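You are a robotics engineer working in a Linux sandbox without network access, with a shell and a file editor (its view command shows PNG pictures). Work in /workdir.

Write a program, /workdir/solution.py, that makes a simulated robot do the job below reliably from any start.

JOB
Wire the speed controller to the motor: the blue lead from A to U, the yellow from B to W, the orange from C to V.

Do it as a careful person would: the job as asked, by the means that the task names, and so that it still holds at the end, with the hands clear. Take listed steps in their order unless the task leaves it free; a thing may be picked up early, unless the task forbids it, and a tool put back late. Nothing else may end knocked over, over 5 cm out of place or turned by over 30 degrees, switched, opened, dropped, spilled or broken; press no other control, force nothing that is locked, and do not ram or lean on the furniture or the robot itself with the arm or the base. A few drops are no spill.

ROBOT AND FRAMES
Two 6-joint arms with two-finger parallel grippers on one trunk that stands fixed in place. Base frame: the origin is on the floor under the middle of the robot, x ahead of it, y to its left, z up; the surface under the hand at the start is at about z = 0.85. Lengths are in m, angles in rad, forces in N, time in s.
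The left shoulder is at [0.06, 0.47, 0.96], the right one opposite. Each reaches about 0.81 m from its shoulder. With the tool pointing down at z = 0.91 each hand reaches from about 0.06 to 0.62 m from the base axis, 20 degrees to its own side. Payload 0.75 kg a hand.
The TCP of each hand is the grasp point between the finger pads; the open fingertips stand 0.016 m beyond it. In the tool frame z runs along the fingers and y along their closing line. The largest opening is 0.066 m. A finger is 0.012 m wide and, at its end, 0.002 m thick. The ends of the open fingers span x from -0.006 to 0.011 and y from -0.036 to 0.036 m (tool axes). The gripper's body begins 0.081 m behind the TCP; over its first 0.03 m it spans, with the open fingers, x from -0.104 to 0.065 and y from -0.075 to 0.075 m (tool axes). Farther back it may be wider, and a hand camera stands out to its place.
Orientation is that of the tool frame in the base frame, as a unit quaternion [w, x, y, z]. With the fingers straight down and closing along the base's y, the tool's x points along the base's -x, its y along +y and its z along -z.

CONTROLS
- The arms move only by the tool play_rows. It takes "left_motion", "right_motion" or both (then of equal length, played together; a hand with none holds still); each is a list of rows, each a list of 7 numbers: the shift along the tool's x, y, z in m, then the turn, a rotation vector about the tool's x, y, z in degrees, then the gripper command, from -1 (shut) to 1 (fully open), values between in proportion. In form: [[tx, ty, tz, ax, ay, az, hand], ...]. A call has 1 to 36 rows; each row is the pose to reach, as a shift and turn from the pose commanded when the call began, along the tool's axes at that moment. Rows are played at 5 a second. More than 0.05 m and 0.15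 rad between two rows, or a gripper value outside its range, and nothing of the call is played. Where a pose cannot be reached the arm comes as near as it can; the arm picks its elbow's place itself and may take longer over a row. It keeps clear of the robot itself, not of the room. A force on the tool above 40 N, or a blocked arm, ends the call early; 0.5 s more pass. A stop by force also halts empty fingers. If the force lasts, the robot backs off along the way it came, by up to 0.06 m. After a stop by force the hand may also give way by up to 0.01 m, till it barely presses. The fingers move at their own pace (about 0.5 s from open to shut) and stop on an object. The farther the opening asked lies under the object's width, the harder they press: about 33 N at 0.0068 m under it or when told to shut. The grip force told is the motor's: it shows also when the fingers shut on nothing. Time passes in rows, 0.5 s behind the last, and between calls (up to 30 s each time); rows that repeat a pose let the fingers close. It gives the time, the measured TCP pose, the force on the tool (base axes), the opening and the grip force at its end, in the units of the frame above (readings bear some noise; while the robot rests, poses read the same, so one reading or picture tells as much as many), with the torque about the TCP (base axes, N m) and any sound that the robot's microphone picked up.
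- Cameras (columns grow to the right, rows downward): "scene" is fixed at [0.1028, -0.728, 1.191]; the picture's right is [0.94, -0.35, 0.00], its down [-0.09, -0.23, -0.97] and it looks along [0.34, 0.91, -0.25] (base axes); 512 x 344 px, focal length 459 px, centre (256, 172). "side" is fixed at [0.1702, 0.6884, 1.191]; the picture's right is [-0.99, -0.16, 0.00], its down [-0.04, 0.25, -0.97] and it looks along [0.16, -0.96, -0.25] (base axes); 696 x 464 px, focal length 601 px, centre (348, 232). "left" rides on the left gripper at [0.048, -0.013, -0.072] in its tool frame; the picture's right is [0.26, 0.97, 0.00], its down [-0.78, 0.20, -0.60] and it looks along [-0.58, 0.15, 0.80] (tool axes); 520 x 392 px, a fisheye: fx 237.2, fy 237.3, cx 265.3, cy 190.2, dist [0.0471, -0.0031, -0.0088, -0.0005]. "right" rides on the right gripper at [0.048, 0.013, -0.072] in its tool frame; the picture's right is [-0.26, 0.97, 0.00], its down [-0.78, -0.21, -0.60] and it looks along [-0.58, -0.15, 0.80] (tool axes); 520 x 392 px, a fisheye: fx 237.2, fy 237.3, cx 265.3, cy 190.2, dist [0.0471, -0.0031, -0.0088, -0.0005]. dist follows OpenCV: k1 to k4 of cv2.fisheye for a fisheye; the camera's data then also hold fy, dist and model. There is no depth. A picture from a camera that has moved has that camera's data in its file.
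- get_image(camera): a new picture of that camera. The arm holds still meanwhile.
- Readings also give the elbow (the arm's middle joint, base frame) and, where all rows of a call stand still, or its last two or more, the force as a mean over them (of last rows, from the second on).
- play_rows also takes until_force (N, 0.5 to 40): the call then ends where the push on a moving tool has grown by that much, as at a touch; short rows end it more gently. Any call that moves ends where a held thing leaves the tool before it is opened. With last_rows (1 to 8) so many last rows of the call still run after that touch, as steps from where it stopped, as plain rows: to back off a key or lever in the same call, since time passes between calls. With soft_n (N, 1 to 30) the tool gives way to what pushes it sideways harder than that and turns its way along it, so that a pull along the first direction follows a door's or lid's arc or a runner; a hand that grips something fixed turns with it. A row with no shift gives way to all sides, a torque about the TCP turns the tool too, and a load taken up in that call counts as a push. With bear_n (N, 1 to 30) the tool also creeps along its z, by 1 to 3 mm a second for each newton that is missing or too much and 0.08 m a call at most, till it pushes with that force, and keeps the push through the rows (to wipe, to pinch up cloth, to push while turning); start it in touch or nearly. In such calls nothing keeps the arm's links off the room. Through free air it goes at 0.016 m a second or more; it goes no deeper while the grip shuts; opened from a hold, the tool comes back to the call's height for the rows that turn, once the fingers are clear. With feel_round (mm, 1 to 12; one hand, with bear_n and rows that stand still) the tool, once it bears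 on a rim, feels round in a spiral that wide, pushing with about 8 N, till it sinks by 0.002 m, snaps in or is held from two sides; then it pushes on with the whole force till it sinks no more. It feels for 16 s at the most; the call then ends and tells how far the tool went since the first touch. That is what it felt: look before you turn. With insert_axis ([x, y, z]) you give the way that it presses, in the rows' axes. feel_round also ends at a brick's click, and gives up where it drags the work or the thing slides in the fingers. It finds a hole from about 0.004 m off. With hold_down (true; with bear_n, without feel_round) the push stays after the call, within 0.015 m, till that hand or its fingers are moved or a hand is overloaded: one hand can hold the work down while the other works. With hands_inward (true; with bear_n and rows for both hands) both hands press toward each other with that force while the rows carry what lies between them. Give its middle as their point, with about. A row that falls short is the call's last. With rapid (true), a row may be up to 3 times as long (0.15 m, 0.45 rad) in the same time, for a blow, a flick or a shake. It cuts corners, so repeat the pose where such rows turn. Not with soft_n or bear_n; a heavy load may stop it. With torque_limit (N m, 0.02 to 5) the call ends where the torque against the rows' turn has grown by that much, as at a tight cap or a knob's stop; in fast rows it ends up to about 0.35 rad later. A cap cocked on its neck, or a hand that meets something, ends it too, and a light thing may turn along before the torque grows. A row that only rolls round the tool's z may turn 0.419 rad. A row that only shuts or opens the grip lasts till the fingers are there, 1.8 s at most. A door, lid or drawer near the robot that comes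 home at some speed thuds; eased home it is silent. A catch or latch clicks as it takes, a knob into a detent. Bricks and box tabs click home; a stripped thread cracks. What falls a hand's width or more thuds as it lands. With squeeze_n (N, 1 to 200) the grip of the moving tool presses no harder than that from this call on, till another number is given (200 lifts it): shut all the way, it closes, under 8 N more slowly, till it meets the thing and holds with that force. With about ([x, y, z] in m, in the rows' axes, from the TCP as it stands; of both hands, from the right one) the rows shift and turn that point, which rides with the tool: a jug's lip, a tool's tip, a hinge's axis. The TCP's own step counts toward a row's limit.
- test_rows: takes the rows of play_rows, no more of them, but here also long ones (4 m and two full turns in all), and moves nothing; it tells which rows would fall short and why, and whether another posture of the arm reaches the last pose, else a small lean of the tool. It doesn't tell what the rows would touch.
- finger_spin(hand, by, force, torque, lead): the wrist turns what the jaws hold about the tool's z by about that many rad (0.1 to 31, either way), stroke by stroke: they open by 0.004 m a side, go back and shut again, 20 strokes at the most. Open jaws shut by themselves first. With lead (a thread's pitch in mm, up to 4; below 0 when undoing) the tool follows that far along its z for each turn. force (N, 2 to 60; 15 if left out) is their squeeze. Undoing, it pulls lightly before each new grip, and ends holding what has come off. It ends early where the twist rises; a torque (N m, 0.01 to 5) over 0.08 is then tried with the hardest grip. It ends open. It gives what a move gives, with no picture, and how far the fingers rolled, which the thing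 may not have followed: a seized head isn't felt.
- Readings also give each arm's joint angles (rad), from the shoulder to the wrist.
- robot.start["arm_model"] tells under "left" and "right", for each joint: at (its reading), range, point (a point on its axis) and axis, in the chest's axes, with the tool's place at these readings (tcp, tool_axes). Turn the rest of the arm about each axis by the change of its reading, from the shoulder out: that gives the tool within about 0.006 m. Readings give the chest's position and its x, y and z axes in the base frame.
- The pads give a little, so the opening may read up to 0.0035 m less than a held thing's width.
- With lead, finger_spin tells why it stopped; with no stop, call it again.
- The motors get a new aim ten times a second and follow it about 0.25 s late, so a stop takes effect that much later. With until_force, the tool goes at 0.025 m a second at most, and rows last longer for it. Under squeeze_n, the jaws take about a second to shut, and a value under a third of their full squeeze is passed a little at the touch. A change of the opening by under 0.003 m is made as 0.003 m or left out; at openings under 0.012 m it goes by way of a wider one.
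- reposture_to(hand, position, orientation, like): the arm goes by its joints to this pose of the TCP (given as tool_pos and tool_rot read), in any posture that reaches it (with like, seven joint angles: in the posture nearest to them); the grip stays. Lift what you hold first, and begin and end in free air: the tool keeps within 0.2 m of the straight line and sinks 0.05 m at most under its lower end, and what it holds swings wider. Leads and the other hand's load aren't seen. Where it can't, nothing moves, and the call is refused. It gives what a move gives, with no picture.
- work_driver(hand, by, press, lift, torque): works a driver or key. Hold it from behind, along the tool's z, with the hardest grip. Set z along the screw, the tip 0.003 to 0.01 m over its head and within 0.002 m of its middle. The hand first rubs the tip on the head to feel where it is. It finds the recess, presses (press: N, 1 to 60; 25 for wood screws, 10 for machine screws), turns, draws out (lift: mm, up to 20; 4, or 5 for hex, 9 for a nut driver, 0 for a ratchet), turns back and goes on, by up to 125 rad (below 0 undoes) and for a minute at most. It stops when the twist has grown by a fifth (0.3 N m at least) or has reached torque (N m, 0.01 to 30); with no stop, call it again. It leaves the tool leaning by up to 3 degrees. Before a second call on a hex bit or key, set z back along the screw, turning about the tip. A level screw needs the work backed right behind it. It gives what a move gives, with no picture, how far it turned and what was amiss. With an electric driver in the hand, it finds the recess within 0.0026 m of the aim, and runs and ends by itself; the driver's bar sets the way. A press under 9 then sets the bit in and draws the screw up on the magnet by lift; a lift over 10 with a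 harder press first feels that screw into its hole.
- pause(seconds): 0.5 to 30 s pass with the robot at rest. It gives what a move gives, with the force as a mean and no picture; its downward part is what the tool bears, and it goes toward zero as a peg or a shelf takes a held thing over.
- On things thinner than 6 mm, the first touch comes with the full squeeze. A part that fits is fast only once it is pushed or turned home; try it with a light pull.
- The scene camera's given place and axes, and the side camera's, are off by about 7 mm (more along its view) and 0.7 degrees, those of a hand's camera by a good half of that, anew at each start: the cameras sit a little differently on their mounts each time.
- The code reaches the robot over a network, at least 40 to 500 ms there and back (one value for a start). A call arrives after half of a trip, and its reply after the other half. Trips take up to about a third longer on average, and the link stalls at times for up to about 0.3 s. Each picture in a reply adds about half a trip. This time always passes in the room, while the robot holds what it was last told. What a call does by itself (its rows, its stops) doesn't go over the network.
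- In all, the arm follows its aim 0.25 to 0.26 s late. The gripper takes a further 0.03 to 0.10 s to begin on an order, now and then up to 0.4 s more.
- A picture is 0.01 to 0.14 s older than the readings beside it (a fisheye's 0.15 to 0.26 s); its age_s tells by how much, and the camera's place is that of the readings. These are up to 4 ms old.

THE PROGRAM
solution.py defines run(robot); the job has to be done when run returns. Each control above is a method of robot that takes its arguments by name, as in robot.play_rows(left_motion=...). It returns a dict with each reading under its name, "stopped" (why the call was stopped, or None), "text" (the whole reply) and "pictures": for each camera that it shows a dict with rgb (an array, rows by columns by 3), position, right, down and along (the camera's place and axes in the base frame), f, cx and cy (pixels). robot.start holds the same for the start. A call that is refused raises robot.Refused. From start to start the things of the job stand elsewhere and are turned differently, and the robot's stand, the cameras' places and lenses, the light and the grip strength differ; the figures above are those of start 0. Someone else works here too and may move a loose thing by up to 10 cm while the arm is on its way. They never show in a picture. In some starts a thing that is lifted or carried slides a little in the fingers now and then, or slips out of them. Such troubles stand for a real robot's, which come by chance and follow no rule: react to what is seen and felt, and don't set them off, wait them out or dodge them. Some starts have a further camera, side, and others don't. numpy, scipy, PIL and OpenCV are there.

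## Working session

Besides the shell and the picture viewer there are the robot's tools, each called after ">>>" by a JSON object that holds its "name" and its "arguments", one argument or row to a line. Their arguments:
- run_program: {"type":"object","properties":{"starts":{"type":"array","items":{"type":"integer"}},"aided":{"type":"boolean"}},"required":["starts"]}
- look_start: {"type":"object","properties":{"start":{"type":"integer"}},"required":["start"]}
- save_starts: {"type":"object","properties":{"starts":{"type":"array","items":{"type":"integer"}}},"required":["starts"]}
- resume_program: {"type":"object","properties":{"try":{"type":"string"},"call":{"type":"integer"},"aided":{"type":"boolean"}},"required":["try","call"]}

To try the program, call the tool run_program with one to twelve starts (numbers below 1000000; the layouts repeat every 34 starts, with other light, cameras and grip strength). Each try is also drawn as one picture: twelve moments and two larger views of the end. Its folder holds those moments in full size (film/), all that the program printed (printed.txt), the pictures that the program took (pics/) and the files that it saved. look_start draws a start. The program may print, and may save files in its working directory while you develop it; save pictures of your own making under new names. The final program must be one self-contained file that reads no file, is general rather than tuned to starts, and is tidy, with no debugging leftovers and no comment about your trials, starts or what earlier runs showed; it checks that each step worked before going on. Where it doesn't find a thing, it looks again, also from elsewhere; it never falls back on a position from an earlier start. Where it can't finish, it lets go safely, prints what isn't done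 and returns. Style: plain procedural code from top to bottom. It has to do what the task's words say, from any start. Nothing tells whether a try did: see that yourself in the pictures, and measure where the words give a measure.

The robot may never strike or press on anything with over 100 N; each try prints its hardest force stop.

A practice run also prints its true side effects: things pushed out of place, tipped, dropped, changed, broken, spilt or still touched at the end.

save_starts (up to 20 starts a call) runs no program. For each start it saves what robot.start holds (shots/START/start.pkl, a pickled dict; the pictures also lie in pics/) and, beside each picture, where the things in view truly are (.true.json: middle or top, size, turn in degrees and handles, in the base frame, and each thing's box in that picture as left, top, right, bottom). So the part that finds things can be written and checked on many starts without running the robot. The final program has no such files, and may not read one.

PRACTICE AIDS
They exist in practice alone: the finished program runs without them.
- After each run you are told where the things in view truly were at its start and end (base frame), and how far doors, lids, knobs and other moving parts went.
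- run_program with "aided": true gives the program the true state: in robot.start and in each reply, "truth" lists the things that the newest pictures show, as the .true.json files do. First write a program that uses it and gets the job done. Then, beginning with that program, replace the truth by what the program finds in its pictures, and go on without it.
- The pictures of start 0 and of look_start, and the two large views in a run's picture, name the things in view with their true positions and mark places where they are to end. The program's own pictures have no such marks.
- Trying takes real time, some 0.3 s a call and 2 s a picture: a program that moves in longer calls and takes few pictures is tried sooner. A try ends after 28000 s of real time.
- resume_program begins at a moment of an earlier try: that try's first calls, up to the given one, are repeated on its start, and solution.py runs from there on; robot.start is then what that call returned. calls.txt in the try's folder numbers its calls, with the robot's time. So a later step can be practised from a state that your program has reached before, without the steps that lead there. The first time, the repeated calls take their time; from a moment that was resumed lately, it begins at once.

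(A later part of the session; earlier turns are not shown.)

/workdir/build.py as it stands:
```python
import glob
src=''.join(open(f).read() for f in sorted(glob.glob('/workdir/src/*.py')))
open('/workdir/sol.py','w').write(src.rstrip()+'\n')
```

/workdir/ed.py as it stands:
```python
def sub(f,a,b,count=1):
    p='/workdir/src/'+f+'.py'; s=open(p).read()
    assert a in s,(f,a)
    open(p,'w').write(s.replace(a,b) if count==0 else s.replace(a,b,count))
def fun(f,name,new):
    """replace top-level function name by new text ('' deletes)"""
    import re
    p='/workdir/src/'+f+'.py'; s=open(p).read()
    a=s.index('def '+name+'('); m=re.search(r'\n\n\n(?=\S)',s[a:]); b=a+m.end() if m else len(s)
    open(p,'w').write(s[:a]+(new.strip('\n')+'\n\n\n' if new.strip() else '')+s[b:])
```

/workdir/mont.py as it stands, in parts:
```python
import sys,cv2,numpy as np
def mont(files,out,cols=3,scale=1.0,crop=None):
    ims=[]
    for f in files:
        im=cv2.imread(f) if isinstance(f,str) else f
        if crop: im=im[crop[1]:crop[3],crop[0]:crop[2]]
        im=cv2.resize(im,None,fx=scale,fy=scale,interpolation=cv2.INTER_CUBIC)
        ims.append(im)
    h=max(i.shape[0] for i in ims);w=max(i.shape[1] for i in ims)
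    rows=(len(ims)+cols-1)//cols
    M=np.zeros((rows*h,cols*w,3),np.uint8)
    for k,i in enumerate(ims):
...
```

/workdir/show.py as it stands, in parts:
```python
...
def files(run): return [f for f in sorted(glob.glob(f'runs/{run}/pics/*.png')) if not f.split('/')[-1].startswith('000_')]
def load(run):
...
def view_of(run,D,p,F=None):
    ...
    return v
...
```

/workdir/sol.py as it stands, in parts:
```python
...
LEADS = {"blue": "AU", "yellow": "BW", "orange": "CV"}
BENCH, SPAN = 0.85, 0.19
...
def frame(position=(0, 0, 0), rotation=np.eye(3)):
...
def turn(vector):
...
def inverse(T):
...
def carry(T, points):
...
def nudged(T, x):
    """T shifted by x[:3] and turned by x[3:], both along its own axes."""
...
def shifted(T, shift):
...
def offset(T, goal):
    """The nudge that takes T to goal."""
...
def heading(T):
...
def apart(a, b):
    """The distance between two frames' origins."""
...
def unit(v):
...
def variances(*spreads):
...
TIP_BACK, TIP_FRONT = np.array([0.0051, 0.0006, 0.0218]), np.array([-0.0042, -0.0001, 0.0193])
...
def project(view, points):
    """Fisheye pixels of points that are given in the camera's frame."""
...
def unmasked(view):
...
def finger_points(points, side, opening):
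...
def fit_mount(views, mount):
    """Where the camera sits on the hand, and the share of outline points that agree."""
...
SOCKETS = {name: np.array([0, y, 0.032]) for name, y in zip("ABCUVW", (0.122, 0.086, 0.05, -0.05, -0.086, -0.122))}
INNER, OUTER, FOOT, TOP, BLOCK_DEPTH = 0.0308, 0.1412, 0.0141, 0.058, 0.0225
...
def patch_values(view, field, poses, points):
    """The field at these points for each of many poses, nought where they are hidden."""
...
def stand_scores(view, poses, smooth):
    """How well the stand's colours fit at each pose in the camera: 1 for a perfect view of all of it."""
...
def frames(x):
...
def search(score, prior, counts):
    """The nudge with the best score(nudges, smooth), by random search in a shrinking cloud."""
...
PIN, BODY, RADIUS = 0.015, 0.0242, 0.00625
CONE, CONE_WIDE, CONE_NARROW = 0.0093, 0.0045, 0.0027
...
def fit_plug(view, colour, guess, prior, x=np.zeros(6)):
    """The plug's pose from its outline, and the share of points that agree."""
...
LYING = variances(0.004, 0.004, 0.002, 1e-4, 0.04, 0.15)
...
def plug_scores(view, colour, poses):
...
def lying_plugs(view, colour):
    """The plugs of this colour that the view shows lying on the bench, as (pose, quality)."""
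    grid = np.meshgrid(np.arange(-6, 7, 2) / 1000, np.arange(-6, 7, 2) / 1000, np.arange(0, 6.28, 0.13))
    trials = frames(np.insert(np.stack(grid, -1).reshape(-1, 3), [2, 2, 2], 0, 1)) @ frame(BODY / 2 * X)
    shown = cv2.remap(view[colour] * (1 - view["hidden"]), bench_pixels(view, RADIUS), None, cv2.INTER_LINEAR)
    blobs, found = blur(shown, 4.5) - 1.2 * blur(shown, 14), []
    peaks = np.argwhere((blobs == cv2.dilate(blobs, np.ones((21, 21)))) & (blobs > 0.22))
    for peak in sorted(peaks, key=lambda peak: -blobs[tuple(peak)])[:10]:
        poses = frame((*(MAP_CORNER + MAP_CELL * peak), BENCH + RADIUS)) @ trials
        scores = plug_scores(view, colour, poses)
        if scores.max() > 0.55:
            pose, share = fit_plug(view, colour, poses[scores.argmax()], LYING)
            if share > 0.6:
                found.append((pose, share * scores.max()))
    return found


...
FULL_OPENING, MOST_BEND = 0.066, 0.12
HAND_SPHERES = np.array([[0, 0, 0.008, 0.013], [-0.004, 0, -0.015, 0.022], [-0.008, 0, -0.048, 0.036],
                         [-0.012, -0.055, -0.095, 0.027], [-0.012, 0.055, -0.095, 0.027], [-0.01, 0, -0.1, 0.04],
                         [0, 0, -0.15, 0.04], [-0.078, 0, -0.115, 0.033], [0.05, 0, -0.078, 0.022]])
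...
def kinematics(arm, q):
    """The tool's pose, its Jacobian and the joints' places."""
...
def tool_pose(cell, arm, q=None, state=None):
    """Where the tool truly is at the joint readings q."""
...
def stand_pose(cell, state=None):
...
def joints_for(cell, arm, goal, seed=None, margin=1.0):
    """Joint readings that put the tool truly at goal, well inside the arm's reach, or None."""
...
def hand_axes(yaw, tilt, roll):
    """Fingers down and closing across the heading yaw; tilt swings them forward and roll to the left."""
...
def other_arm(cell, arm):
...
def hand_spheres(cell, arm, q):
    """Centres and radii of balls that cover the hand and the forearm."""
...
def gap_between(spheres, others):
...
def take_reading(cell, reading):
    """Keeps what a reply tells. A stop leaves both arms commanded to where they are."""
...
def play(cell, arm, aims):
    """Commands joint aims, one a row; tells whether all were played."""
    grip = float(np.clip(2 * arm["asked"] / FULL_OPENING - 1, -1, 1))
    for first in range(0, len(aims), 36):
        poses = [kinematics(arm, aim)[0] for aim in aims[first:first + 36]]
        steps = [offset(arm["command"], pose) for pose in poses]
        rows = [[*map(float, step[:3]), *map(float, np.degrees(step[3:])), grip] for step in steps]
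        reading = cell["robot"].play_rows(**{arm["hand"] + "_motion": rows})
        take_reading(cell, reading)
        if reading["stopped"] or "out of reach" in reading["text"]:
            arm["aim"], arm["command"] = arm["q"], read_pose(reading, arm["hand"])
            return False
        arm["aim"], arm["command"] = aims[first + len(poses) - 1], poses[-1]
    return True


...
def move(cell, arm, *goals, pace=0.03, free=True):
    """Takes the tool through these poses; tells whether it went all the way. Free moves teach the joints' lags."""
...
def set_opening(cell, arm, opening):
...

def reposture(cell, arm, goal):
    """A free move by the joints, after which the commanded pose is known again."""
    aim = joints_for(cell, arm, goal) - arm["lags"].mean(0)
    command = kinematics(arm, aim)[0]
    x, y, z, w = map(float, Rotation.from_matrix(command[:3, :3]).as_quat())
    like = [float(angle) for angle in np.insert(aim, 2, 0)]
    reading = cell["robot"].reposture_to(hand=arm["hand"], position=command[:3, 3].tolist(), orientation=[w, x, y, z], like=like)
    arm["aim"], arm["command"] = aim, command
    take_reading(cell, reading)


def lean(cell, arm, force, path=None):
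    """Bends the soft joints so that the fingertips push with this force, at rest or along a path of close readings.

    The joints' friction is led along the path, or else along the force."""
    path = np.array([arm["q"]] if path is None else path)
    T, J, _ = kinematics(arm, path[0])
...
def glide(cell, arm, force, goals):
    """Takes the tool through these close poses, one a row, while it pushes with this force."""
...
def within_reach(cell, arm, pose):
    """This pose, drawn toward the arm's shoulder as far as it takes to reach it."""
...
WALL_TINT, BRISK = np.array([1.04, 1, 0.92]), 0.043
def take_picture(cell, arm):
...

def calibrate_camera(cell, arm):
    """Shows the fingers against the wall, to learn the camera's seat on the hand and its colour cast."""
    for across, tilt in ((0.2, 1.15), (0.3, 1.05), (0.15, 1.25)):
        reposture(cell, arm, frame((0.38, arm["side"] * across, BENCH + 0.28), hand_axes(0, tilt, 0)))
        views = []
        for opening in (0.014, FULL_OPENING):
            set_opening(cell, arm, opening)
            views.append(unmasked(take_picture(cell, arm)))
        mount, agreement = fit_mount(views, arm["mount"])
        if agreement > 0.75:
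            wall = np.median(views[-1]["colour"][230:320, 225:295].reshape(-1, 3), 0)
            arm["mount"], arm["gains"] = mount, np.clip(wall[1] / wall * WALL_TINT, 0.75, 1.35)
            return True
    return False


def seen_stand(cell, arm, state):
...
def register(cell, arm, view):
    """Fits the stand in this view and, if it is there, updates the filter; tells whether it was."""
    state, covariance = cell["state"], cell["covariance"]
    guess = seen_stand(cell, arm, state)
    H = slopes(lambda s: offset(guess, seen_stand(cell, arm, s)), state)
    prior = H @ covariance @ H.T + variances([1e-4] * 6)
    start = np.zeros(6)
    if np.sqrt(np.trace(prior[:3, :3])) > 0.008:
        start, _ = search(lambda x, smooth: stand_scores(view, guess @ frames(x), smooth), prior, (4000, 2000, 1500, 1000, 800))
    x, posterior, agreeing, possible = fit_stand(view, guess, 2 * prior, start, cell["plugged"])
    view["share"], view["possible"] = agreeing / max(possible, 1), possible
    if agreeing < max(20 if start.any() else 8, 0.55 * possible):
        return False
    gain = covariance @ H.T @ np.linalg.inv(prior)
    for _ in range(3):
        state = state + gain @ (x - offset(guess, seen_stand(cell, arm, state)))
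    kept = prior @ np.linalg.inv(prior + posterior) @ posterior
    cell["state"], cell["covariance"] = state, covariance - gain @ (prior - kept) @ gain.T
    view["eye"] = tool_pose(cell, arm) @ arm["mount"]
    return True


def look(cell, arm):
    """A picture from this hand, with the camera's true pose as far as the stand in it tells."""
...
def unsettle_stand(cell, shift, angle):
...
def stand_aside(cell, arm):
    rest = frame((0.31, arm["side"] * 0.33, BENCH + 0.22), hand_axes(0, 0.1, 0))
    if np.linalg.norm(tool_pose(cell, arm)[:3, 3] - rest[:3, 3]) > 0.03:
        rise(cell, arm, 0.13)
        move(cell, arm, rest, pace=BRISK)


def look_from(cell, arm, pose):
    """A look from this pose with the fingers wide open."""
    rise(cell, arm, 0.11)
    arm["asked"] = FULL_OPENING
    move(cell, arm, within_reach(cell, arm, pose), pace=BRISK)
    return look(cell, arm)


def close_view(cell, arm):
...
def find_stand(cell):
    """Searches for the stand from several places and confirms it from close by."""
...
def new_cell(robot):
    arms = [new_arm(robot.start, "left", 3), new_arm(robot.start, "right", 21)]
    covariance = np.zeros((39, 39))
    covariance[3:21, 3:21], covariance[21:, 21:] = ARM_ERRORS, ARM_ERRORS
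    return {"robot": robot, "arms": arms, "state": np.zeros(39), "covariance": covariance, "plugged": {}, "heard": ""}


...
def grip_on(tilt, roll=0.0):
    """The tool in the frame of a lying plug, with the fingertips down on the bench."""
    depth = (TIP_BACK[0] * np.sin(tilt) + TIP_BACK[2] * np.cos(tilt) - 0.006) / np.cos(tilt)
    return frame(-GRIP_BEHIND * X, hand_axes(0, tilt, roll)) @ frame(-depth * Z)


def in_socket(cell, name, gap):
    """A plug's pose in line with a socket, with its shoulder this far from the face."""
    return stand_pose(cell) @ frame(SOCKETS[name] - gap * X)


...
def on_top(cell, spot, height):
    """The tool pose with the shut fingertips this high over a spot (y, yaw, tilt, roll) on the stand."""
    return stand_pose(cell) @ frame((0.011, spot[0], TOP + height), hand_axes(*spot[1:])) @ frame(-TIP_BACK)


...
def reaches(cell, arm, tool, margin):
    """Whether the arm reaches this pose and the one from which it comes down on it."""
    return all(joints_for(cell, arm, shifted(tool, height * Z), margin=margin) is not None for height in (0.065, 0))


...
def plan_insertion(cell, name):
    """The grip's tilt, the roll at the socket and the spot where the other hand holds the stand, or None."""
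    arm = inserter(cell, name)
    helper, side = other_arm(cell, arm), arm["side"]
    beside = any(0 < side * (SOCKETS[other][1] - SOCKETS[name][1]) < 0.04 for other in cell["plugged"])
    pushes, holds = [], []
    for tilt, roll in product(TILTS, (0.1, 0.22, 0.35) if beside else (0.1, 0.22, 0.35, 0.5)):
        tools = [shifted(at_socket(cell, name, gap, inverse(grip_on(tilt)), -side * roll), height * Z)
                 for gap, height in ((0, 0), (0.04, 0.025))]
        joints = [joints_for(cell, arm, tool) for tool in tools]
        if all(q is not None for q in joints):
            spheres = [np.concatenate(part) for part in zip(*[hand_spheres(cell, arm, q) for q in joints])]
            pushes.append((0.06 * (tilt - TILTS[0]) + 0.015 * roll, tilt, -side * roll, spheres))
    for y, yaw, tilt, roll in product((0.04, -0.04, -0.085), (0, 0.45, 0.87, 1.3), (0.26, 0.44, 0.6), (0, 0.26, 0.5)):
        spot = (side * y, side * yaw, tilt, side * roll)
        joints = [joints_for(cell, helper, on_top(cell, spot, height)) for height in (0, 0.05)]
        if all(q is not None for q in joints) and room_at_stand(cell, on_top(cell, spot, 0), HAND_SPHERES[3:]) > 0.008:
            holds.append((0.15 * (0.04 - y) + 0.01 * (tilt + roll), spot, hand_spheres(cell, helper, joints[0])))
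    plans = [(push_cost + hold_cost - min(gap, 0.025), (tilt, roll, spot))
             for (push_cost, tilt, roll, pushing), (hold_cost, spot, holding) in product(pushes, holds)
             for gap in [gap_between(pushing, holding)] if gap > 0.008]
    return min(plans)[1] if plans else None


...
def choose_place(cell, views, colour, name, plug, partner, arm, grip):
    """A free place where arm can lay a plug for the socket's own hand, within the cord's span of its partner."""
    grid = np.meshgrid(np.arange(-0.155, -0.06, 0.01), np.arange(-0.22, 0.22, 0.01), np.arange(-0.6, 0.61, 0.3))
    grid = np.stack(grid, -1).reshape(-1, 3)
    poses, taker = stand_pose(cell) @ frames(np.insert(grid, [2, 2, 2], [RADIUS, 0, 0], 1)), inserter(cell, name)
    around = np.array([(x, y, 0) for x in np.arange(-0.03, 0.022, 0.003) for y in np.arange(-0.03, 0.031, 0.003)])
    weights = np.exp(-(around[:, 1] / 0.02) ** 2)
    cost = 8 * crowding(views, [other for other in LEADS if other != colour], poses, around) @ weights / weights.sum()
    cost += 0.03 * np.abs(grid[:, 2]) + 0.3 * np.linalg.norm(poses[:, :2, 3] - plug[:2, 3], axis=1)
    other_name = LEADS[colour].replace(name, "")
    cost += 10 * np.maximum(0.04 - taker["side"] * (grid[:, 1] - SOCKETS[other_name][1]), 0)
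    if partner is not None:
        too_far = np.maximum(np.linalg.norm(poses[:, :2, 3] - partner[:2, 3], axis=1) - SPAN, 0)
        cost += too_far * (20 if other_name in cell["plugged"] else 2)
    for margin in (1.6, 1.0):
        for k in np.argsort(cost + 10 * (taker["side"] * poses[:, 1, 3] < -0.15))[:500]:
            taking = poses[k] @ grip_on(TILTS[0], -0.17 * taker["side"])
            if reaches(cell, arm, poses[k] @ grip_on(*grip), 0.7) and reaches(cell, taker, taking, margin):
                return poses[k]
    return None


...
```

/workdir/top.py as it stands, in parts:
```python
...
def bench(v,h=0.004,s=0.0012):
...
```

```bash
cd /workdir && cat > src/g_planning.py <<'E'
# ------------------------------------------------------------------ choosing grips and places

GRIP_BEHIND, CORD_BEHIND, TILTS = 0.014, 0.045, (0.26, 0.44)
STAND_MIDDLE, STAND_HALF = np.array([0.031, 0, 0.03]), np.array([0.033, 0.155, 0.037])
PLUG_HALF = np.array([0.017, 0.012, 0.006])
CORD, ARCH_MARGIN = 0.245, 0.014
HOVER, APPROACH, OVER_SOCKET = 0.07, 0.028, 0.04


def level(pose):
    return frame(pose[:3, 3], turn(heading(pose) * Z))


def inserter(cell, name):
    return cell["arms"][name in "UVW"]


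def open_sockets(cell, colour):
    return [name for name in LEADS[colour] if name not in cell["plugged"]]


def grip_on(tilt, roll=0.0, behind=GRIP_BEHIND):
    """The tool in the frame of a lying plug, with the fingertips down on the bench."""
    depth = (TIP_BACK[0] * np.sin(tilt) + TIP_BACK[2] * np.cos(tilt) - 0.006) / np.cos(tilt)
    return frame(-behind * X, hand_axes(0, tilt, roll)) @ frame(-depth * Z)


def in_socket(cell, name, gap):
    """A plug's pose in line with a socket, with its shoulder this far from the face."""
    return stand_pose(cell) @ frame(SOCKETS[name] - gap * X)


def at_socket(cell, name, gap, held, roll):
    return in_socket(cell, name, gap) @ frame(rotation=turn(roll * X)) @ inverse(held)


def on_top(cell, spot, height):
    """The tool pose with the shut fingertips this high over a spot (y, yaw, tilt, roll) on the stand."""
    return stand_pose(cell) @ frame((0.011, spot[0], TOP + height), hand_axes(*spot[1:])) @ frame(-TIP_BACK)


def room_at_stand(cell, tool, spheres=HAND_SPHERES):
    """The hand's least distance from the stand and the plugs in it."""
    centres = carry(inverse(stand_pose(cell)) @ tool, spheres[:, :3])
    boxes = [(STAND_MIDDLE, STAND_HALF)] + [(SOCKETS[name] - PLUG_HALF[0] * X, PLUG_HALF) for name in cell["plugged"]]
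    return min((np.linalg.norm(np.maximum(np.abs(centres - middle) - half, 0), axis=1) - spheres[:, 3]).min()
               for middle, half in boxes)


def under_leads(cell, points):
    """Whether each point lies inside the arch that a finished lead makes before the stand, or close to it."""
    x, y, _ = np.moveaxis(carry(inverse(stand_pose(cell)), points), -1, 0)
    inside = np.zeros(x.shape, bool)
    for colour, names in LEADS.items():
        if not open_sockets(cell, colour):
            left, right = (SOCKETS[name][1] for name in names)
            across = np.abs(2 * y - left - right) / (left - right + 2 * ARCH_MARGIN)
            out = np.maximum(-x - BODY - CONE, 0) / (0.38 * np.sqrt(CORD ** 2 - (left - right) ** 2) + ARCH_MARGIN)
            inside |= across ** 2.5 + out ** 2.5 < 1
    return inside


def way_out(cell, points, direction):
    """How far these points have to go in this direction to be clear of the finished leads."""
    distances = np.arange(0, 0.13, 0.004)
    return distances[under_leads(cell, points + distances[:, None, None] * direction).any(1).argmin()]


def run_up(cell, plug, behind=GRIP_BEHIND):
    """How far behind their place at a lying plug the fingers have to come down, so as not to land inside an arch."""
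    fingers = carry(level(plug), [(0.008 - behind, y, 0) for y in (-0.016, 0.016)])
    return way_out(cell, fingers, -level(plug)[:3, 0])


def reaches(cell, arm, tool, margin):
    """Whether the arm reaches this pose and the one from which it comes down on it."""
    return all(joints_for(cell, arm, shifted(tool, height * Z), margin=margin) is not None for height in (HOVER, 0))


def choose_grip(cell, arm, plug, tilts, behind=GRIP_BEHIND):
    """The (tilt, roll, behind) at which this arm can take a lying plug, or None."""
    for roll, tilt in product((0, 0.17, -0.17, 0.33, -0.33), tilts):
        tool = level(plug) @ grip_on(tilt, roll, behind)
        if room_at_stand(cell, tool) > 0.002 and reaches(cell, arm, tool, 0.7):
            return tilt, roll, behind
    return None


def plan_insertion(cell, name):
    """The grip's tilt, the roll at the socket and the spot where the other hand holds the stand, or None."""
    arm = inserter(cell, name)
    helper, side = other_arm(cell, arm), arm["side"]
    beside = any(0 < side * (SOCKETS[other][1] - SOCKETS[name][1]) < 0.04 for other in cell["plugged"])
    pushes, holds = [], []
    for tilt, roll in product(TILTS, (0.1, 0.22, 0.35) if beside else (0.1, 0.22, 0.35, 0.5)):
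        tools = [shifted(at_socket(cell, name, gap, inverse(grip_on(tilt)), -side * roll), height * Z)
                 for gap, height in ((0, 0), (APPROACH, OVER_SOCKET))]
        joints = [joints_for(cell, arm, tool) for tool in tools]
        if all(q is not None for q in joints):
            spheres = [np.concatenate(part) for part in zip(*[hand_spheres(cell, arm, q) for q in joints])]
            pushes.append((0.06 * (tilt - TILTS[0]) + 0.015 * roll, tilt, -side * roll, spheres))
    for y, yaw, tilt, roll in product((0.04, -0.04, -0.085), (0, 0.45, 0.87, 1.3), (0.26, 0.44, 0.6), (0, 0.26, 0.5)):
        spot = (side * y, side * yaw, tilt, side * roll)
        joints = [joints_for(cell, helper, on_top(cell, spot, height)) for height in (0, 0.05)]
        if all(q is not None for q in joints) and room_at_stand(cell, on_top(cell, spot, 0), HAND_SPHERES[3:]) > 0.008:
            holds.append((0.15 * (0.04 - y) + 0.01 * (tilt + roll), spot, hand_spheres(cell, helper, joints[0])))
    plans = [(push_cost + hold_cost - min(gap, 0.025), (tilt, roll, spot))
             for (push_cost, tilt, roll, pushing), (hold_cost, spot, holding) in product(pushes, holds)
             for gap in [gap_between(pushing, holding)] if gap > 0.008]
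    return min(plans)[1] if plans else None


def crowding(views, colour, poses):
    """How much of the bench round each of these plug poses the other leads cover."""
    around = np.array([(x, y, 0) for x in np.arange(-0.05, 0.02, 0.004) for y in np.arange(-0.028, 0.03, 0.004)])
    weights = np.exp(-(around[:, 1] / 0.02) ** 2) * np.where(around[:, 0] < -0.03, 0.4, 1)
    fields = [np.maximum.reduce([view[other] for other in LEADS if other != colour]) for view in views]
    shown = [patch_values(view, field, inverse(view["eye"]) @ poses, around) for view, field in zip(views, fields)]
    return np.max(shown, 0) @ weights / weights.sum()


def choose_place(cell, views, colour, name, plug, partner, arm, grip):
    """A free place where arm can lay a plug for the socket's own hand, within the cord's span of its partner."""
    grid = np.meshgrid(np.arange(-0.135, -0.06, 0.01), np.arange(-0.22, 0.22, 0.01), np.arange(-0.6, 0.61, 0.3))
    grid = np.stack(grid, -1).reshape(-1, 3)
    poses, taker = stand_pose(cell) @ frames(np.insert(grid, [2, 2, 2], [RADIUS, 0, 0], 1)), inserter(cell, name)
    cost = 6 * crowding(views, colour, poses) + 0.03 * np.abs(grid[:, 2])
    cost += 0.3 * np.linalg.norm(poses[:, :2, 3] - plug[:2, 3], axis=1)
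    cost += 5 * under_leads(cell, (poses @ [0.008, 0, 0, 1])[:, :3])
    other_name = LEADS[colour].replace(name, "")
    cost += 10 * np.maximum(0.04 - taker["side"] * (grid[:, 1] - SOCKETS[other_name][1]), 0)
    if partner is not None:
        too_far = np.maximum(np.linalg.norm(poses[:, :2, 3] - partner[:2, 3], axis=1) - SPAN, 0)
        cost += too_far * (200 if other_name in cell["plugged"] else 2)
    for margin in (1.6, 1.0):
        for k in np.argsort(cost + 10 * (taker["side"] * poses[:, 1, 3] < -0.15))[:500]:
            taking = poses[k] @ grip_on(TILTS[0], -0.17 * taker["side"])
            if reaches(cell, arm, poses[k] @ grip_on(*grip), 0.7) and reaches(cell, taker, taking, margin):
                return poses[k]
    return None


E
cat > src/h_handling.py <<'E'
# ------------------------------------------------------------------ taking and laying plugs

# A held plug may slide along itself and pitch about the pads, but hardly move otherwise.
PIVOT = np.eye(6) + GRIP_BEHIND * np.block([[np.zeros((3, 3)), np.cross(X, np.eye(3)).T * -1], [np.zeros((3, 6))]])
HELD = PIVOT @ variances(0.004, 0.0004, 0.00015, 1e-4, 0.015, 0.006) @ PIVOT.T
PICK_OPENING, RELEASE_OPENING = 0.026, 0.021
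FOREMOST = np.array([(-0.028, 0, 0.023), (-0.008, -0.016, 0.01), (-0.008, 0.016, 0.01)])


def refind_plug(view, colour, guess, spread):
    """A lying plug's pose near where it is thought to be, or None."""
    score = lambda x, smooth: plug_scores(view, colour, guess @ frames(x))
    x, best = search(score, variances(spread, spread, 1e-4, 1e-4, 1e-4, 20 * spread), (1500, 500, 300))
    pose, share = fit_plug(view, colour, shifted(nudged(guess, x), (BENCH + RADIUS - guess[2, 3]) * Z / 2), LYING)
    return pose if best > 0.35 and share > 0.33 and best + share > 0.85 else None


def grips_plug(arm):
    return arm["asked"] == 0 and 0.0085 < arm["opening"] < 0.0135


def see_held(cell, arm, colour, view):
    """Updates the held plug's pose in the tool frame from this view; tells whether it is held well."""
    tool = tool_pose(cell, arm)
    pose, share = fit_plug(view, colour, tool @ arm["taken"], HELD, offset(arm["taken"], arm["held"]))
    arm["held"] = inverse(tool) @ pose
    return share > 0.3 and grips_plug(arm)


def tip_height(cell, arm):
    """How high the lower fingertip is over the bench."""
    return min(carry(tool_pose(cell, arm), finger_points(TIP_BACK, side, arm["opening"]))[2] for side in (-1, 1)) - BENCH


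def straddle(cell, arm, colour, plug, grip):
    """Brings the open fingers down astride a lying plug, sliding in from behind if a finished lead arches over it.

    Gives the plug's pose as last seen, or None if the fingers aren't in place."""
    grasp = lambda height, back=0.0: shifted(level(plug) @ frame(-back * X) @ grip_on(*grip), height * Z)
    stand_aside(cell, other_arm(cell, arm))
    arm["asked"], back = PICK_OPENING, run_up(cell, plug, grip[2])
    for height, spread in ((HOVER, 0.012), (0.016, 0.004)):
        if not move(cell, arm, grasp(height, back)):
            return None
        seen = refind_plug(look(cell, arm), colour, plug, spread)
        if seen is None and height == HOVER:
            return None
        plug = plug if seen is None else seen
    lead_in = [grasp(0.006, back)] if back else []
    for _ in range(4):
        down = grasp(min(0, BENCH + RADIUS - plug[2, 3]) - 0.004)
        if not move(cell, arm, *lead_in, grasp(0.006), down, pace=0.008, free=False):
            return None
        view, lead_in = look(cell, arm), []
        seen = refind_plug(view, colour, plug, 0.003)
        if seen is not None:
            # The fingertips stand on the bench, which tells how far from the camera the plug truly lies.
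            middle = carry(seen, -GRIP_BEHIND * X)
            ray = middle - view["eye"][:3, 3]
            plug = shifted(seen, ray / ray[2] * (BENCH + tip_height(cell, arm) + RADIUS - middle[2]))
        miss = offset(level(plug), tool_pose(cell, arm) @ inverse(grip_on(*grip)))
        if (np.abs(miss[[0, 1, 5]]) < np.array([0.0025, 0.004, 0.12]) * (1 if grip[2] == GRIP_BEHIND else 2.5)).all():
            return plug
        move(cell, arm, shifted(tool_pose(cell, arm), 0.008 * Z), pace=0.008, free=False)
    return None


def close_on(cell, arm, plug):
    """Shuts the fingers, which centre the plug and turn it into line, and keeps its pose in the tool frame."""
    set_opening(cell, arm, 0)
    held = inverse(tool_pose(cell, arm)) @ plug
    along, middle = unit(held[:3, 0] * (1, 0, 1)), carry(held, -GRIP_BEHIND * X)
    middle -= held[:3, 1] * middle[1] / held[1, 1]
    arm["taken"] = arm["held"] = frame(middle + GRIP_BEHIND * along, np.array([along, Y, np.cross(along, Y)]).T)


def withdraw(cell, arm):
    """Backs out from under the finished leads before rising, so that no cord rides up on the fingers or the pin."""
    tool, back = tool_pose(cell, arm), -stand_pose(cell)[:3, 0]
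    distance = way_out(cell, carry(tool, FOREMOST), back)
    arm["lifted_at"] = shifted(tool, distance * back)
    low = [shifted(arm["lifted_at"], 0.003 * Z)] if distance else []
    move(cell, arm, *low, shifted(arm["lifted_at"], HOVER * Z), pace=0.015)


def let_go(cell, arm):
    set_opening(cell, arm, RELEASE_OPENING)
    rise(cell, arm)


def set_down(cell, arm, place):
    """Carries what the fingers hold over the leads to this tool pose, round the stand's end if need be, and lets go."""
    rise(cell, arm, place[2, 3] + HOVER - BENCH)
    carry_to(cell, arm, shifted(place, HOVER * Z))
    move(cell, arm, shifted(place, -0.001 * Z), pace=0.012, free=False)
    let_go(cell, arm)


def put_back(cell, arm):
    """Ends a try that went wrong: whatever the fingers still hold is set down where it was lifted."""
    if arm["asked"] == 0 and arm["opening"] > 0.002:
        set_down(cell, arm, arm["lifted_at"])
    else:
        let_go(cell, arm)


def carry_to(cell, arm, goal):
    """Carries the held plug to a tool pose, round the stand's end if it was lying beside it."""
    stand, tool = stand_pose(cell), tool_pose(cell, arm)
    x, y, _ = carry(inverse(stand) @ tool @ arm["held"], PIN * X)
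    beside = [shifted(tool, -(x + 0.04) * stand[:3, 0])] if x > -0.01 and abs(y) > OUTER else []
    return move(cell, arm, *beside, goal, pace=0.02)


def pick(cell, arm, colour, plug, grip):
    """Takes a lying plug by its body and lifts it; tells whether it is held. If not, the hand ends empty."""
    plug = straddle(cell, arm, colour, plug, grip)
    if plug is not None:
        close_on(cell, arm, plug)
        if not grips_plug(arm):
            set_opening(cell, arm, PICK_OPENING)
    withdraw(cell, arm)
    held = grips_plug(arm) and see_held(cell, arm, colour, look(cell, arm))
    cell["misses"] = 0 if held else cell["misses"] + 1
    if not held:
        put_back(cell, arm)
    return held


def draw_out(cell, colour, plug):
    """Drags a plug back by its cord, away from whatever hinders the fingers; tells whether a hand could try."""
    back = -level(plug)[:3, 0]
    shift = max(way_out(cell, plug[None, :3, 3], back), 0.035) * back
    if carry(inverse(stand_pose(cell)), plug[:3, 3] + shift)[0] < -0.16:
        return False
    for arm in sorted(cell["arms"], key=lambda arm: -arm["side"] * plug[1, 3]):
        grip = choose_grip(cell, arm, plug, TILTS, CORD_BEHIND)
        if grip:
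            if straddle(cell, arm, colour, plug, grip) is not None:
                set_opening(cell, arm, 0)
                move(cell, arm, shifted(tool_pose(cell, arm), shift + 0.003 * Z), pace=0.012, free=False)
                set_opening(cell, arm, PICK_OPENING)
            withdraw(cell, arm)
            cell["misses"] = 0
            return True
    return False


# ------------------------------------------------------------------ plugging in

SWEEP_HEIGHTS = (0, 0.0022, -0.0022, 0, 0.004, -0.004)
FORCES, HOLDING = (9, 13, 17, 21, 25, 28), np.array([-6, 0, -26])


def press_stand(cell, helper, spot):
    """Holds the stand down with the other hand's fingertips; tells whether they bear on it."""
    helper["asked"] = 0
    aloof = shifted(on_top(cell, spot, 0.04), -0.07 * on_top(cell, spot, 0)[:3, 2])
    if not move(cell, helper, aloof, pace=BRISK) or not move(cell, helper, on_top(cell, spot, 0.025)):
        return False
    look(cell, helper)
    move(cell, helper, on_top(cell, spot, 0.012), on_top(cell, spot, -0.003), pace=0.01, free=False)
    lean(cell, helper, stand_pose(cell)[:3, :3] @ HOLDING)
    unsettle_stand(cell, 0.0005, 0.004)
    return helper["load"][2] > 15


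def release_stand(cell, helper, spot):
    if apart(tool_pose(cell, helper), on_top(cell, spot, 0)) < 0.05:
        if helper["load"][2] > 10:
            lean(cell, helper, np.zeros(3))
        tool = tool_pose(cell, helper)
        move(cell, helper, shifted(tool, 0.04 * Z - 0.07 * tool[:3, 2]), free=False)


def watch(cell, arm, colour, strict=False):
    """Looks at the stand, which may have been shifted a little, and at the held plug; tells whether it is held well.

    If strict, the stand has to be found as well."""
    view, found = look(cell, arm), True
    if not view["registered"] and view["possible"] > 40:
        covariance = cell["covariance"].copy()
        unsettle_stand(cell, 0.006, 0.03)
        found = register(cell, arm, view)
        if not found:
            cell["covariance"] = covariance
    return see_held(cell, arm, colour, view) and (found or not strict)


def pin_offset(cell, arm, name):
    """Where the held pin's tip is from the socket's mouth, in the stand's axes."""
    return carry(inverse(in_socket(cell, name, 0)) @ tool_pose(cell, arm) @ arm["held"], PIN * X)


def enter(cell, arm, colour, name, roll, height):
    """Draws the pin's tip across the socket with a light push, so that it drops in.

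    Tells whether it did, or None if the plug was lost."""
    def goal(depth, aside):
        shift = stand_pose(cell)[:3, :3] @ (0, -arm["side"] * aside, height)
        return shifted(at_socket(cell, name, PIN - depth, arm["held"], roll), shift)
    if not move(cell, arm, goal(PIN - APPROACH, -0.004), goal(-0.004, -0.004), pace=0.008) or not watch(cell, arm, colour):
        return None
    glide(cell, arm, 4 * stand_pose(cell)[:3, 0], [goal(0, aside) for aside in np.linspace(-0.0045, 0.0055, 14)])
    if not watch(cell, arm, colour):
        return None
    tip = pin_offset(cell, arm, name)
    if -arm["side"] * tip[1] - 2 * tip[0] < 0.002:
        return True
    # The tip bears on the face, which tells how far from the camera the plug truly is.
    ray = carry(arm["held"], PIN * X) - arm["mount"][:3, 3]
    fix = -0.7 * np.clip(tip[0], -0.005, 0.005) * ray / (ray @ arm["held"][:3, 0])
    arm["taken"], arm["held"] = shifted(arm["taken"], fix), shifted(arm["held"], fix)
    return False


def back_off(cell, arm, name):
    """Draws the pin straight back until its tip is clear of the face."""
    lean(cell, arm, np.zeros(3))
    distance = max(pin_offset(cell, arm, name)[0] + 0.009, 0.002)
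    move(cell, arm, shifted(tool_pose(cell, arm), -distance * stand_pose(cell)[:3, 0]), pace=0.008, free=False)


def push_home(cell, arm, name, roll, least_travel):
    """Rocks the plug about its pin, so that it can't jam, and pushes ever harder; tells whether it snapped in.

    A pin that hasn't gone in by least_travel under a moderate push is not in the socket."""
    helper, angles = other_arm(cell, arm), np.linspace(0, 2 * np.pi, 15)
    holding, depth = tool_pose(cell, helper), pin_offset(cell, arm, name)[0]
    rocking = [frame(rotation=turn((0, 0.055 * np.sin(angle), 0.02 * np.sin(2 * angle)))) for angle in angles]
    for force in FORCES:
        stuck = force > FORCES[1] and pin_offset(cell, arm, name)[0] - depth < least_travel
        if "snap" in cell["heard"] or stuck or apart(holding, tool_pose(cell, helper)) > 0.008:
            break
        axes = (stand_pose(cell) @ frame(rotation=turn(roll * X)))[:3, :3]
        pivot = arm["held"] @ frame(0.011 * X)
        centre = frame((tool_pose(cell, arm) @ pivot)[:3, 3], axes)
        if not glide(cell, arm, force * axes[:, 0], [centre @ rock @ inverse(pivot) for rock in rocking]):
            break
    lean(cell, arm, 2 * stand_pose(cell)[:3, 0])
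    unsettle_stand(cell, 0.002, 0.015)
    return "snap" in cell["heard"]


def seat(cell, arm, colour, name, roll, spot):
    """Seeks the socket at one height after another and pushes the plug home; tells whether it snapped in."""
    for height in SWEEP_HEIGHTS:
        cell["heard"] = ""
        entered = enter(cell, arm, colour, name, roll, height)
        if entered and push_home(cell, arm, name, roll, 0.004) or "snap" in cell["heard"]:
            return True
        back_off(cell, arm, name)
        slipped_off = apart(tool_pose(cell, other_arm(cell, arm)), on_top(cell, spot, 0)) > 0.012
        if entered is None or slipped_off or entered and not watch(cell, arm, colour):
            break
    return False


def insert(cell, arm, colour, name, roll, spot):
    """Brings the held plug down before its socket, over the other leads, and seats it. The hands end empty."""
    helper = other_arm(cell, arm)
    over = shifted(at_socket(cell, name, APPROACH, arm["held"], roll), OVER_SOCKET * Z)
    ready = carry_to(cell, arm, over) and watch(cell, arm, colour, strict=True) and press_stand(cell, helper, spot)
    if ready and seat(cell, arm, colour, name, roll, spot):
        cell["plugged"][name] = colour
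        set_opening(cell, arm, RELEASE_OPENING)
    release_stand(cell, helper, spot)
    put_back(cell, arm)


def reseat(cell, name, colour, gap, plan):
    """Takes hold of a plug that sticks in its socket without being seated, and pushes it home."""
    arm, (tilt, roll, spot) = inserter(cell, name), plan
    helper = other_arm(cell, arm)
    grasp = lambda height: shifted(at_socket(cell, name, gap, inverse(grip_on(tilt)), roll), height * Z)
    stand_aside(cell, helper)
    arm["asked"], cell["heard"] = RELEASE_OPENING, ""
    if move(cell, arm, grasp(OVER_SOCKET)) and look(cell, arm)["registered"] and press_stand(cell, helper, spot):
        for height in (0.016, 0):
            move(cell, arm, grasp(height + 0.006), grasp(height), pace=0.008)
            look(cell, arm)
        close_on(cell, arm, in_socket(cell, name, gap))
        if grips_plug(arm) and push_home(cell, arm, name, roll, -1):
            cell["plugged"][name] = colour
        set_opening(cell, arm, RELEASE_OPENING)
    release_stand(cell, helper, spot)
    rise(cell, arm)


E
cat > src/i_wiring.py <<'E'
# ------------------------------------------------------------------ wiring

# Where a hand looks down from, in the stand's frame; the later places serve when a plug isn't found.
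OUTLOOKS = ((-0.115, 0.11, 0.26), (-0.17, 0.115, 0.19), (-0.06, 0.24, 0.24))
SEATED = variances(0.004, 0.0005, 0.0005, 1e-4, 0.02, 0.02)
DEEPEST_RUN_UP, TRIES = 0.04, 10


def look_down(cell, outlook):
    """The views of both hands from this place on their own sides."""
    arms = sorted(cell["arms"], key=lambda arm: arm["side"] * (tool_pose(cell, arm)[1, 3] - stand_pose(cell)[1, 3]))
    poses = [frame(np.multiply(outlook, (1, arm["side"], 1)), hand_axes(-0.12 * arm["side"], 0, -0.15 * arm["side"]))
             for arm in arms]
    return [look_from(cell, arm, stand_pose(cell) @ pose) for arm, pose in zip(arms, poses)]


def survey(cell):
    """Views of the stand and the bench before it, or None if the stand isn't found."""
    for _ in range(2):
        unsettle_stand(cell, 0.001, 0.005)
        views = look_down(cell, OUTLOOKS[0])
        if all(view["registered"] for view in views):
            return views
        if not find_stand(cell):
            break
    return None


def seat_gap(cell, views, colour, name):
    """How far a plug of this colour stands out of this socket: inf if there is none, nan if the views don't tell."""
    poses = np.array([in_socket(cell, name, gap) for gap in np.arange(0, 0.012, 0.001)])
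    scores = np.min([plug_scores(view, colour, poses) for view in views], 0)
    if scores.max() < 0.2:
        return np.inf
    nearest = min(views, key=lambda view: apart(view["eye"], poses[0]))
    pose, share = fit_plug(nearest, colour, poses[scores.argmax()], SEATED)
    return -offset(poses[0], pose)[0] if scores.max() > 0.55 and share > 0.6 else np.nan


def check_sockets(cell, views):
    """Corrects what is believed of the sockets by what the views show; gives the gaps of plugs that stick out."""
    sticking = {}
    for colour, names in LEADS.items():
        for name in names:
            gap = seat_gap(cell, views, colour, name)
            if gap > 0.0032:
                cell["plugged"].pop(name, None)
            elif gap < 0.002:
                cell["plugged"][name] = colour
            if name not in cell["plugged"] and np.isfinite(gap):
                sticking[name] = gap
    return sticking


def loose_plugs(cell, views, colour, least):
    """The lead's plugs that lie on the bench, seen with at least this quality, from left to right."""
    found, to_stand = [], inverse(stand_pose(cell))
    for view in views:
        pixel = lambda pose: project(view, carry(inverse(view["eye"]) @ pose, -BODY / 2 * X))
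        seated = [pixel(in_socket(cell, name, 0)) for name in LEADS[colour] if name in cell["plugged"]]
        for plug, quality in lying_plugs(view, colour):
            x, y, _ = carry(to_stand, plug[:3, 3])
            on_bench = -0.28 < x < (0 if abs(y) < 0.15 else 0.18) and -0.36 < y < 0.45
            if quality > least and on_bench and all(np.linalg.norm(pixel(plug) - other) > 10 for other in seated):
                found.append((quality - 0.5 * apart(view["eye"], plug), plug))
    plugs = []
    for _, plug in sorted(found, key=lambda item: -item[0]):
        if all(np.linalg.norm(carry(plug, -BODY / 2 * X) - carry(other, -BODY / 2 * X)) > 0.012 for other in plugs):
            plugs.append(plug)
    return sorted(plugs[:len(open_sockets(cell, colour))], key=lambda plug: -(to_stand @ plug)[1, 3])


def find_plugs(cell, views, colour):
    """The lead's loose plugs; looks from other places too until all of them are seen clearly."""
    for outlook in OUTLOOKS[1:]:
        plugs = loose_plugs(cell, views, colour, 0.7)
        if len(plugs) == len(open_sockets(cell, colour)):
            return plugs
        views += look_down(cell, outlook)
    return loose_plugs(cell, views, colour, 0.4)


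def relay(cell, views, colour, name, plug, partner):
    """Lays a plug where the hand that serves its socket can take it; tells whether either hand could try."""
    for arm in (other_arm(cell, inserter(cell, name)), inserter(cell, name)):
        grip = choose_grip(cell, arm, plug, TILTS + (0.05,))
        place = grip and choose_place(cell, views, colour, name, plug, partner, arm, grip)
        if place is not None:
            if pick(cell, arm, colour, plug, grip):
                set_down(cell, arm, place @ grip_on(*grip))
            return True
    return False


def upset(cell, name, partner):
    """How far a plug that goes to this socket would drag its loose partner along or pass it by."""
    socket = in_socket(cell, name, 0.02)
    passing = 0.02 + inserter(cell, name)["side"] * (inverse(socket) @ partner)[1, 3]
    return max(apart(socket, partner) - SPAN, 3 * passing)


def next_step(cell, views, colour):
    """Does the next thing that this lead's loose plugs need; tells whether there was anything that could be tried."""
    names, plugs = open_sockets(cell, colour), find_plugs(cell, views, colour)
    if len(plugs) == 1:
        names = [min(names, key=lambda name: apart(in_socket(cell, name, 0), plugs[0]))]
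    ends = {name: in_socket(cell, name, 0) for name in cell["plugged"]} | dict(zip(names, plugs))
    partner = lambda name: ends.get(LEADS[colour].replace(name, ""))
    if any(run_up(cell, plug) > DEEPEST_RUN_UP and draw_out(cell, colour, plug) for plug in plugs):
        return True
    ready, misplaced = {}, []
    for name, plug in zip(names, plugs):
        plan = plan_insertion(cell, name)
        grip = plan and choose_grip(cell, inserter(cell, name), plug, plan[:1])
        if grip:
            ready[name] = grip, plan
        elif plan:
            misplaced.append(name)
    if len(ready) == 2 and min(upset(cell, name, partner(name)) for name in ready) > 0.03:
        misplaced.append(max(names, key=lambda name: apart(in_socket(cell, name, 0), ends[name])))
    for name in misplaced:
        if cell["misses"] > 1 and draw_out(cell, colour, ends[name]):
            return True
        if relay(cell, views, colour, name, ends[name], partner(name)) or name not in ready and draw_out(cell, colour, ends[name]):
            return True
    if not ready:
        return False
    trouble = lambda name: max(upset(cell, name, partner(name)), 0) + 0.3 * run_up(cell, partner(name))
    name = min(ready, key=trouble) if len(ready) == 2 else next(iter(ready))
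    arm, (grip, plan) = inserter(cell, name), ready[name]
    if not (cell["misses"] > 1 and draw_out(cell, colour, ends[name])) and pick(cell, arm, colour, ends[name], grip):
        insert(cell, arm, colour, name, *plan[1:])
    return True


def wire(cell):
    """Works on the leads in their order, with a fresh look before every step, until all are in or out of tries."""
    tries = dict.fromkeys(LEADS, TRIES)
    while (views := survey(cell)) is not None:
        sticking = check_sockets(cell, views)
        colour = next((colour for colour in LEADS if open_sockets(cell, colour) and tries[colour] > 0), None)
        if colour is None:
            return True
        tries[colour] -= 1
        name = next((name for name in LEADS[colour] if name in sticking), None)
        plan = name and plan_insertion(cell, name)
        if plan:
            reseat(cell, name, colour, sticking[name], plan)
        elif not next_step(cell, views, colour):
            tries[colour] -= TRIES // 2
    return False


def run(robot):
    cell = new_cell(robot)
    for arm in cell["arms"]:
        calibrate_camera(cell, arm)
    found = find_stand(cell)
    for arm in cell["arms"] if found else ():
        stand_aside(cell, other_arm(cell, arm))
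        look_from(cell, arm, close_view(cell, arm))
    if not (found and wire(cell)):
        print("The test stand can't be found.")
    for arm in cell["arms"]:
        stand_aside(cell, arm)
    missing = [f"{colour} in {name}" for colour in LEADS for name in open_sockets(cell, colour)]
    print("Not done: " + ", ".join(missing) if missing else "All three leads are plugged in.")
E
python3 - <<'E'
from ed import *
sub('d_plugs','''        if scores.max() > 0.55:
            pose, share = fit_plug(view, colour, poses[scores.argmax()], LYING)
            if share > 0.6:
                found.append((pose, share * scores.max()))''','''        if scores.max() > 0.5:
            pose, share = fit_plug(view, colour, poses[scores.argmax()], LYING)
            found.append((pose, share * scores.max() * min(blobs[tuple(peak)] / 0.5, 1)))''')
sub('d_plugs','(blobs > 0.22)','(blobs > 0.3)')
sub('d_plugs','"""The plugs of this colour that the view shows lying on the bench, as (pose, quality)."""','"""What might be plugs of this colour lying on the bench, as (pose, quality); a clear one has a quality near 1."""')
fun('f_looking','rise','''
def rise(cell, arm, height=0.16):
    """Takes the tool straight up to this height over the bench, if it is lower; so high, no cord stays on the fingers."""
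    tool = tool_pose(cell, arm)
    if tool[2, 3] < BENCH + height - 0.015:
        move(cell, arm, within_reach(cell, arm, shifted(tool, (BENCH + height - tool[2, 3]) * Z)), pace=0.025, free=False)
''')
sub('f_looking','rise(cell, arm, 0.13)','rise(cell, arm)',0)
sub('f_looking','rise(cell, arm, 0.11)','rise(cell, arm)',0)
sub('f_looking','if np.linalg.norm(tool_pose(cell, arm)[:3, 3] - rest[:3, 3]) > 0.03:','if apart(tool_pose(cell, arm), rest) > 0.03:')
sub('f_looking','''"plugged": {}, "heard": ""}''','''"plugged": {},
            "heard": "", "misses": 0}''')
fun('f_looking','calibrate_camera','''
def calibrate_camera(cell, arm):
    """Shows the fingers against the wall, to learn the camera's seat on the hand and its colour cast."""
    best = 0.4, arm["mount"], arm["gains"]
    for across, tilt in ((0.2, 1.15), (0.3, 1.05), (0.15, 1.25)):
        if best[0] < 0.75 and reposture(cell, arm, frame((0.38, arm["side"] * across, BENCH + 0.28), hand_axes(0, tilt, 0))):
            views = []
            for opening in (0.014, FULL_OPENING):
                set_opening(cell, arm, opening)
                views.append(unmasked(take_picture(cell, arm)))
            mount, agreement = fit_mount(views, arm["mount"])
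            wall = np.median(views[-1]["colour"][230:320, 225:295].reshape(-1, 3), 0)
            if agreement > best[0]:
                best = agreement, mount, np.clip(wall[1] / wall * WALL_TINT, 0.75, 1.35)
    _, arm["mount"], arm["gains"] = best
''')
fun('e_arms','reposture','''
def reposture(cell, arm, goal):
    """A free move by the joints, after which the commanded pose is known again; tells whether it was made."""
    aim = joints_for(cell, arm, goal) - arm["lags"].mean(0)
    command = kinematics(arm, aim)[0]
    x, y, z, w = map(float, Rotation.from_matrix(command[:3, :3]).as_quat())
    like = [float(angle) for angle in np.insert(aim, 2, 0)]
    try:
        reading = cell["robot"].reposture_to(hand=arm["hand"], position=command[:3, 3].tolist(),
                                             orientation=[w, x, y, z], like=like)
    except cell["robot"].Refused:
        return False
    arm["aim"], arm["command"] = aim, command
    take_reading(cell, reading)
    return True
''')
sub('e_arms','''        reading = cell["robot"].play_rows(**{arm["hand"] + "_motion": rows})
''','''        try:
            reading = cell["robot"].play_rows(**{arm["hand"] + "_motion": rows})
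        except cell["robot"].Refused:
            return False
''')
sub('f_looking','''    if agreeing < max(20 if start.any() else 8, 0.55 * possible):
        return False
''','''    # The long edges also fit a stand that has been moved along its face; its colours don't.
    slid = stand_scores(view, nudged(guess, x) @ frames(np.outer(np.arange(-10, 11) / 100, np.eye(6)[1])), 1)
    view["slid"] = slid.max() - slid[10]
    if agreeing < max(20 if start.any() else 8, 0.55 * possible) or slid.max() > slid[10] + 0.05:
        return False
''')
E
python3 build.py && python3 -m pyflakes sol.py 2>/dev/null; cat > t24.py <<'E'
import sys,numpy as np,sol,show
from sol import *
np.set_printoptions(precision=2,suppress=True,linewidth=200)
G=[];E=[];SL=[]
for run in sys.argv[1:]:
    run=run.split('/')[-1]; D=show.load(run); F=show.files(run)
    for call,col,idx,cell in D['cells']:
        views=[show.view_of(run,D,D['looks'][i]['pic'],F) for i in idx[:2]]
        g={n:seat_gap(cell,views,c,n) for c,ns in LEADS.items() for n in ns}
        G+=[g[n]*1000 for n in cell['plugged']]; E+=[g[n]*1000 for n in g if n not in cell['plugged']]
        odd={n:round(g[n]*1000,1) for n in g if (n in cell['plugged'] and not -0.001<g[n]<0.002) or (n not in cell['plugged'] and g[n]!=np.inf)}
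        if odd: print(run,D['looks'][idx[0]]['pic'],''.join(cell['plugged']),odd)
    for L in D['looks'][::3]:
        if L['reg']:
            v=show.view_of(run,D,L['pic'],F); T=inverse(L['eye'])@L['stand']; row=[]
            for d in (0,0.018,-0.036,0.07):
                s=stand_scores(v,T@frame(d*Y)@frames(np.outer(np.arange(-10,11)/100,np.eye(6)[1])),1); row.append(s.max()-s[10])
            SL.append(row+[L['possible']])
G=np.array(G); print('seated',len(G),np.isnan(G).sum(),np.nanpercentile(G,[0,5,50,95,100]))
SL=np.array(SL); print(np.percentile(SL,[0,5,25,50,95,99,100],axis=0))
E
python3 t24.py runs/016_*
```

```text
016_start20 96 UABW {'C': np.float64(5.2)}
016_start20 103 UABW {'C': np.float64(5.7)}
016_start20 109 UABW {'C': np.float64(5.9)}
016_start20 115 UABW {'C': np.float64(5.9)}
016_start20 121 UABW {'C': np.float64(5.6)}
016_start3 81 UAB {'A': inf, 'B': inf}
016_start3 101 UAB {'A': nan}
seated 93 1 [-0.65 -0.02  1.07  1.69   nan]
[[  0.     0.     0.     0.    10.  ]
 [  0.     0.02   0.     0.04  16.  ]
 [  0.     0.06   0.02   0.18  31.  ]
 [  0.     0.14   0.12   0.28  51.  ]
 [  0.08   0.26   0.3    0.56 143.  ]
 [  0.09   0.36   0.35   0.72 148.  ]
 [  0.17   0.38   0.35   0.74 148.  ]]
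numpy/lib/_function_base_impl.py:4671: RuntimeWarning: invalid value encountered in subtract
  diff_b_a = subtract(b, a)
```

```bash
cd /workdir && cat > t25.py <<'E'
import sys,numpy as np,sol,show,collections
from sol import *
np.set_printoptions(precision=2,suppress=True,linewidth=200)
SL=collections.defaultdict(list)
for run in sys.argv[1:]:
    run=run.split('/')[-1]; D=show.load(run); F=show.files(run)
    for L in D['looks'][::2]:
        if L['reg']:
            v=show.view_of(run,D,L['pic'],F); T=inverse(L['eye'])@L['stand']; row=[]
            for d in (0,0.018,-0.036,0.07):
                s=stand_scores(v,T@frame(d*Y)@frames(np.outer(np.arange(-10,11)/100,np.eye(6)[1])),1); row.append(s.max()-s[10])
                if d==0: here=s[10]; k=s.argmax()-10
            SL[L['by']].append(row+[here,L['possible']])
            if row[0]>0.04 and len(SL['x'])<8: SL['x'].append(row+[0,0]); print(run,L['pic'],L['by'],L['hand'],row[0].round(2),here.round(2),k,L['possible'])
for b,r in SL.items(): print(b,len(r),'\n',np.percentile(r,[5,50,100],axis=0))
E
python3 t25.py runs/016_*; python3 show.py 016_start3 81 82 -s 1.2 -f
```

```text
016_start0 11 pick right 0.05 0.19 -4 27
016_start0 13 pick right 0.11 0.15 -4 17
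016_start20 29 pick left 0.05 0.12 -4 46
016_start20 31 pick left 0.05 0.12 -4 32
016_start20 71 pick right 0.05 0.17 -4 29
016_start20 93 look_from left 0.05 0.36 3 147
016_start3 29 pick left 0.05 0.1 -6 17
016_start3 39 pick left 0.06 0.16 4 39
look_from 54 
 [[  0.     0.08   0.17   0.33   0.5  125.65]
 [  0.     0.2    0.28   0.5    0.68 139.5 ]
 [  0.05   0.4    0.47   0.74   0.83 150.  ]]
pick 74 
 [[  0.     0.02   0.     0.04   0.04  13.  ]
 [  0.02   0.13   0.01   0.21   0.18  30.5 ]
 [  0.11   0.33   0.37   0.43   0.63 127.  ]]
x 8 
 [[0.05 0.04 0.   0.08 0.   0.  ]
 [0.05 0.15 0.   0.18 0.   0.  ]
 [0.11 0.25 0.29 0.23 0.   0.  ]]
press_stand 6 
 [[ 0.    0.03  0.07  0.07  0.19 40.5 ]
 [ 0.01  0.04  0.13  0.17  0.27 63.  ]
 [ 0.03  0.08  0.2   0.24  0.36 85.  ]]
watch 50 
 [[  0.     0.03   0.02   0.07   0.09  33.8 ]
 [  0.     0.11   0.12   0.22   0.18  48.5 ]
 [  0.08   0.25   0.34   0.38   0.53 101.  ]]
```

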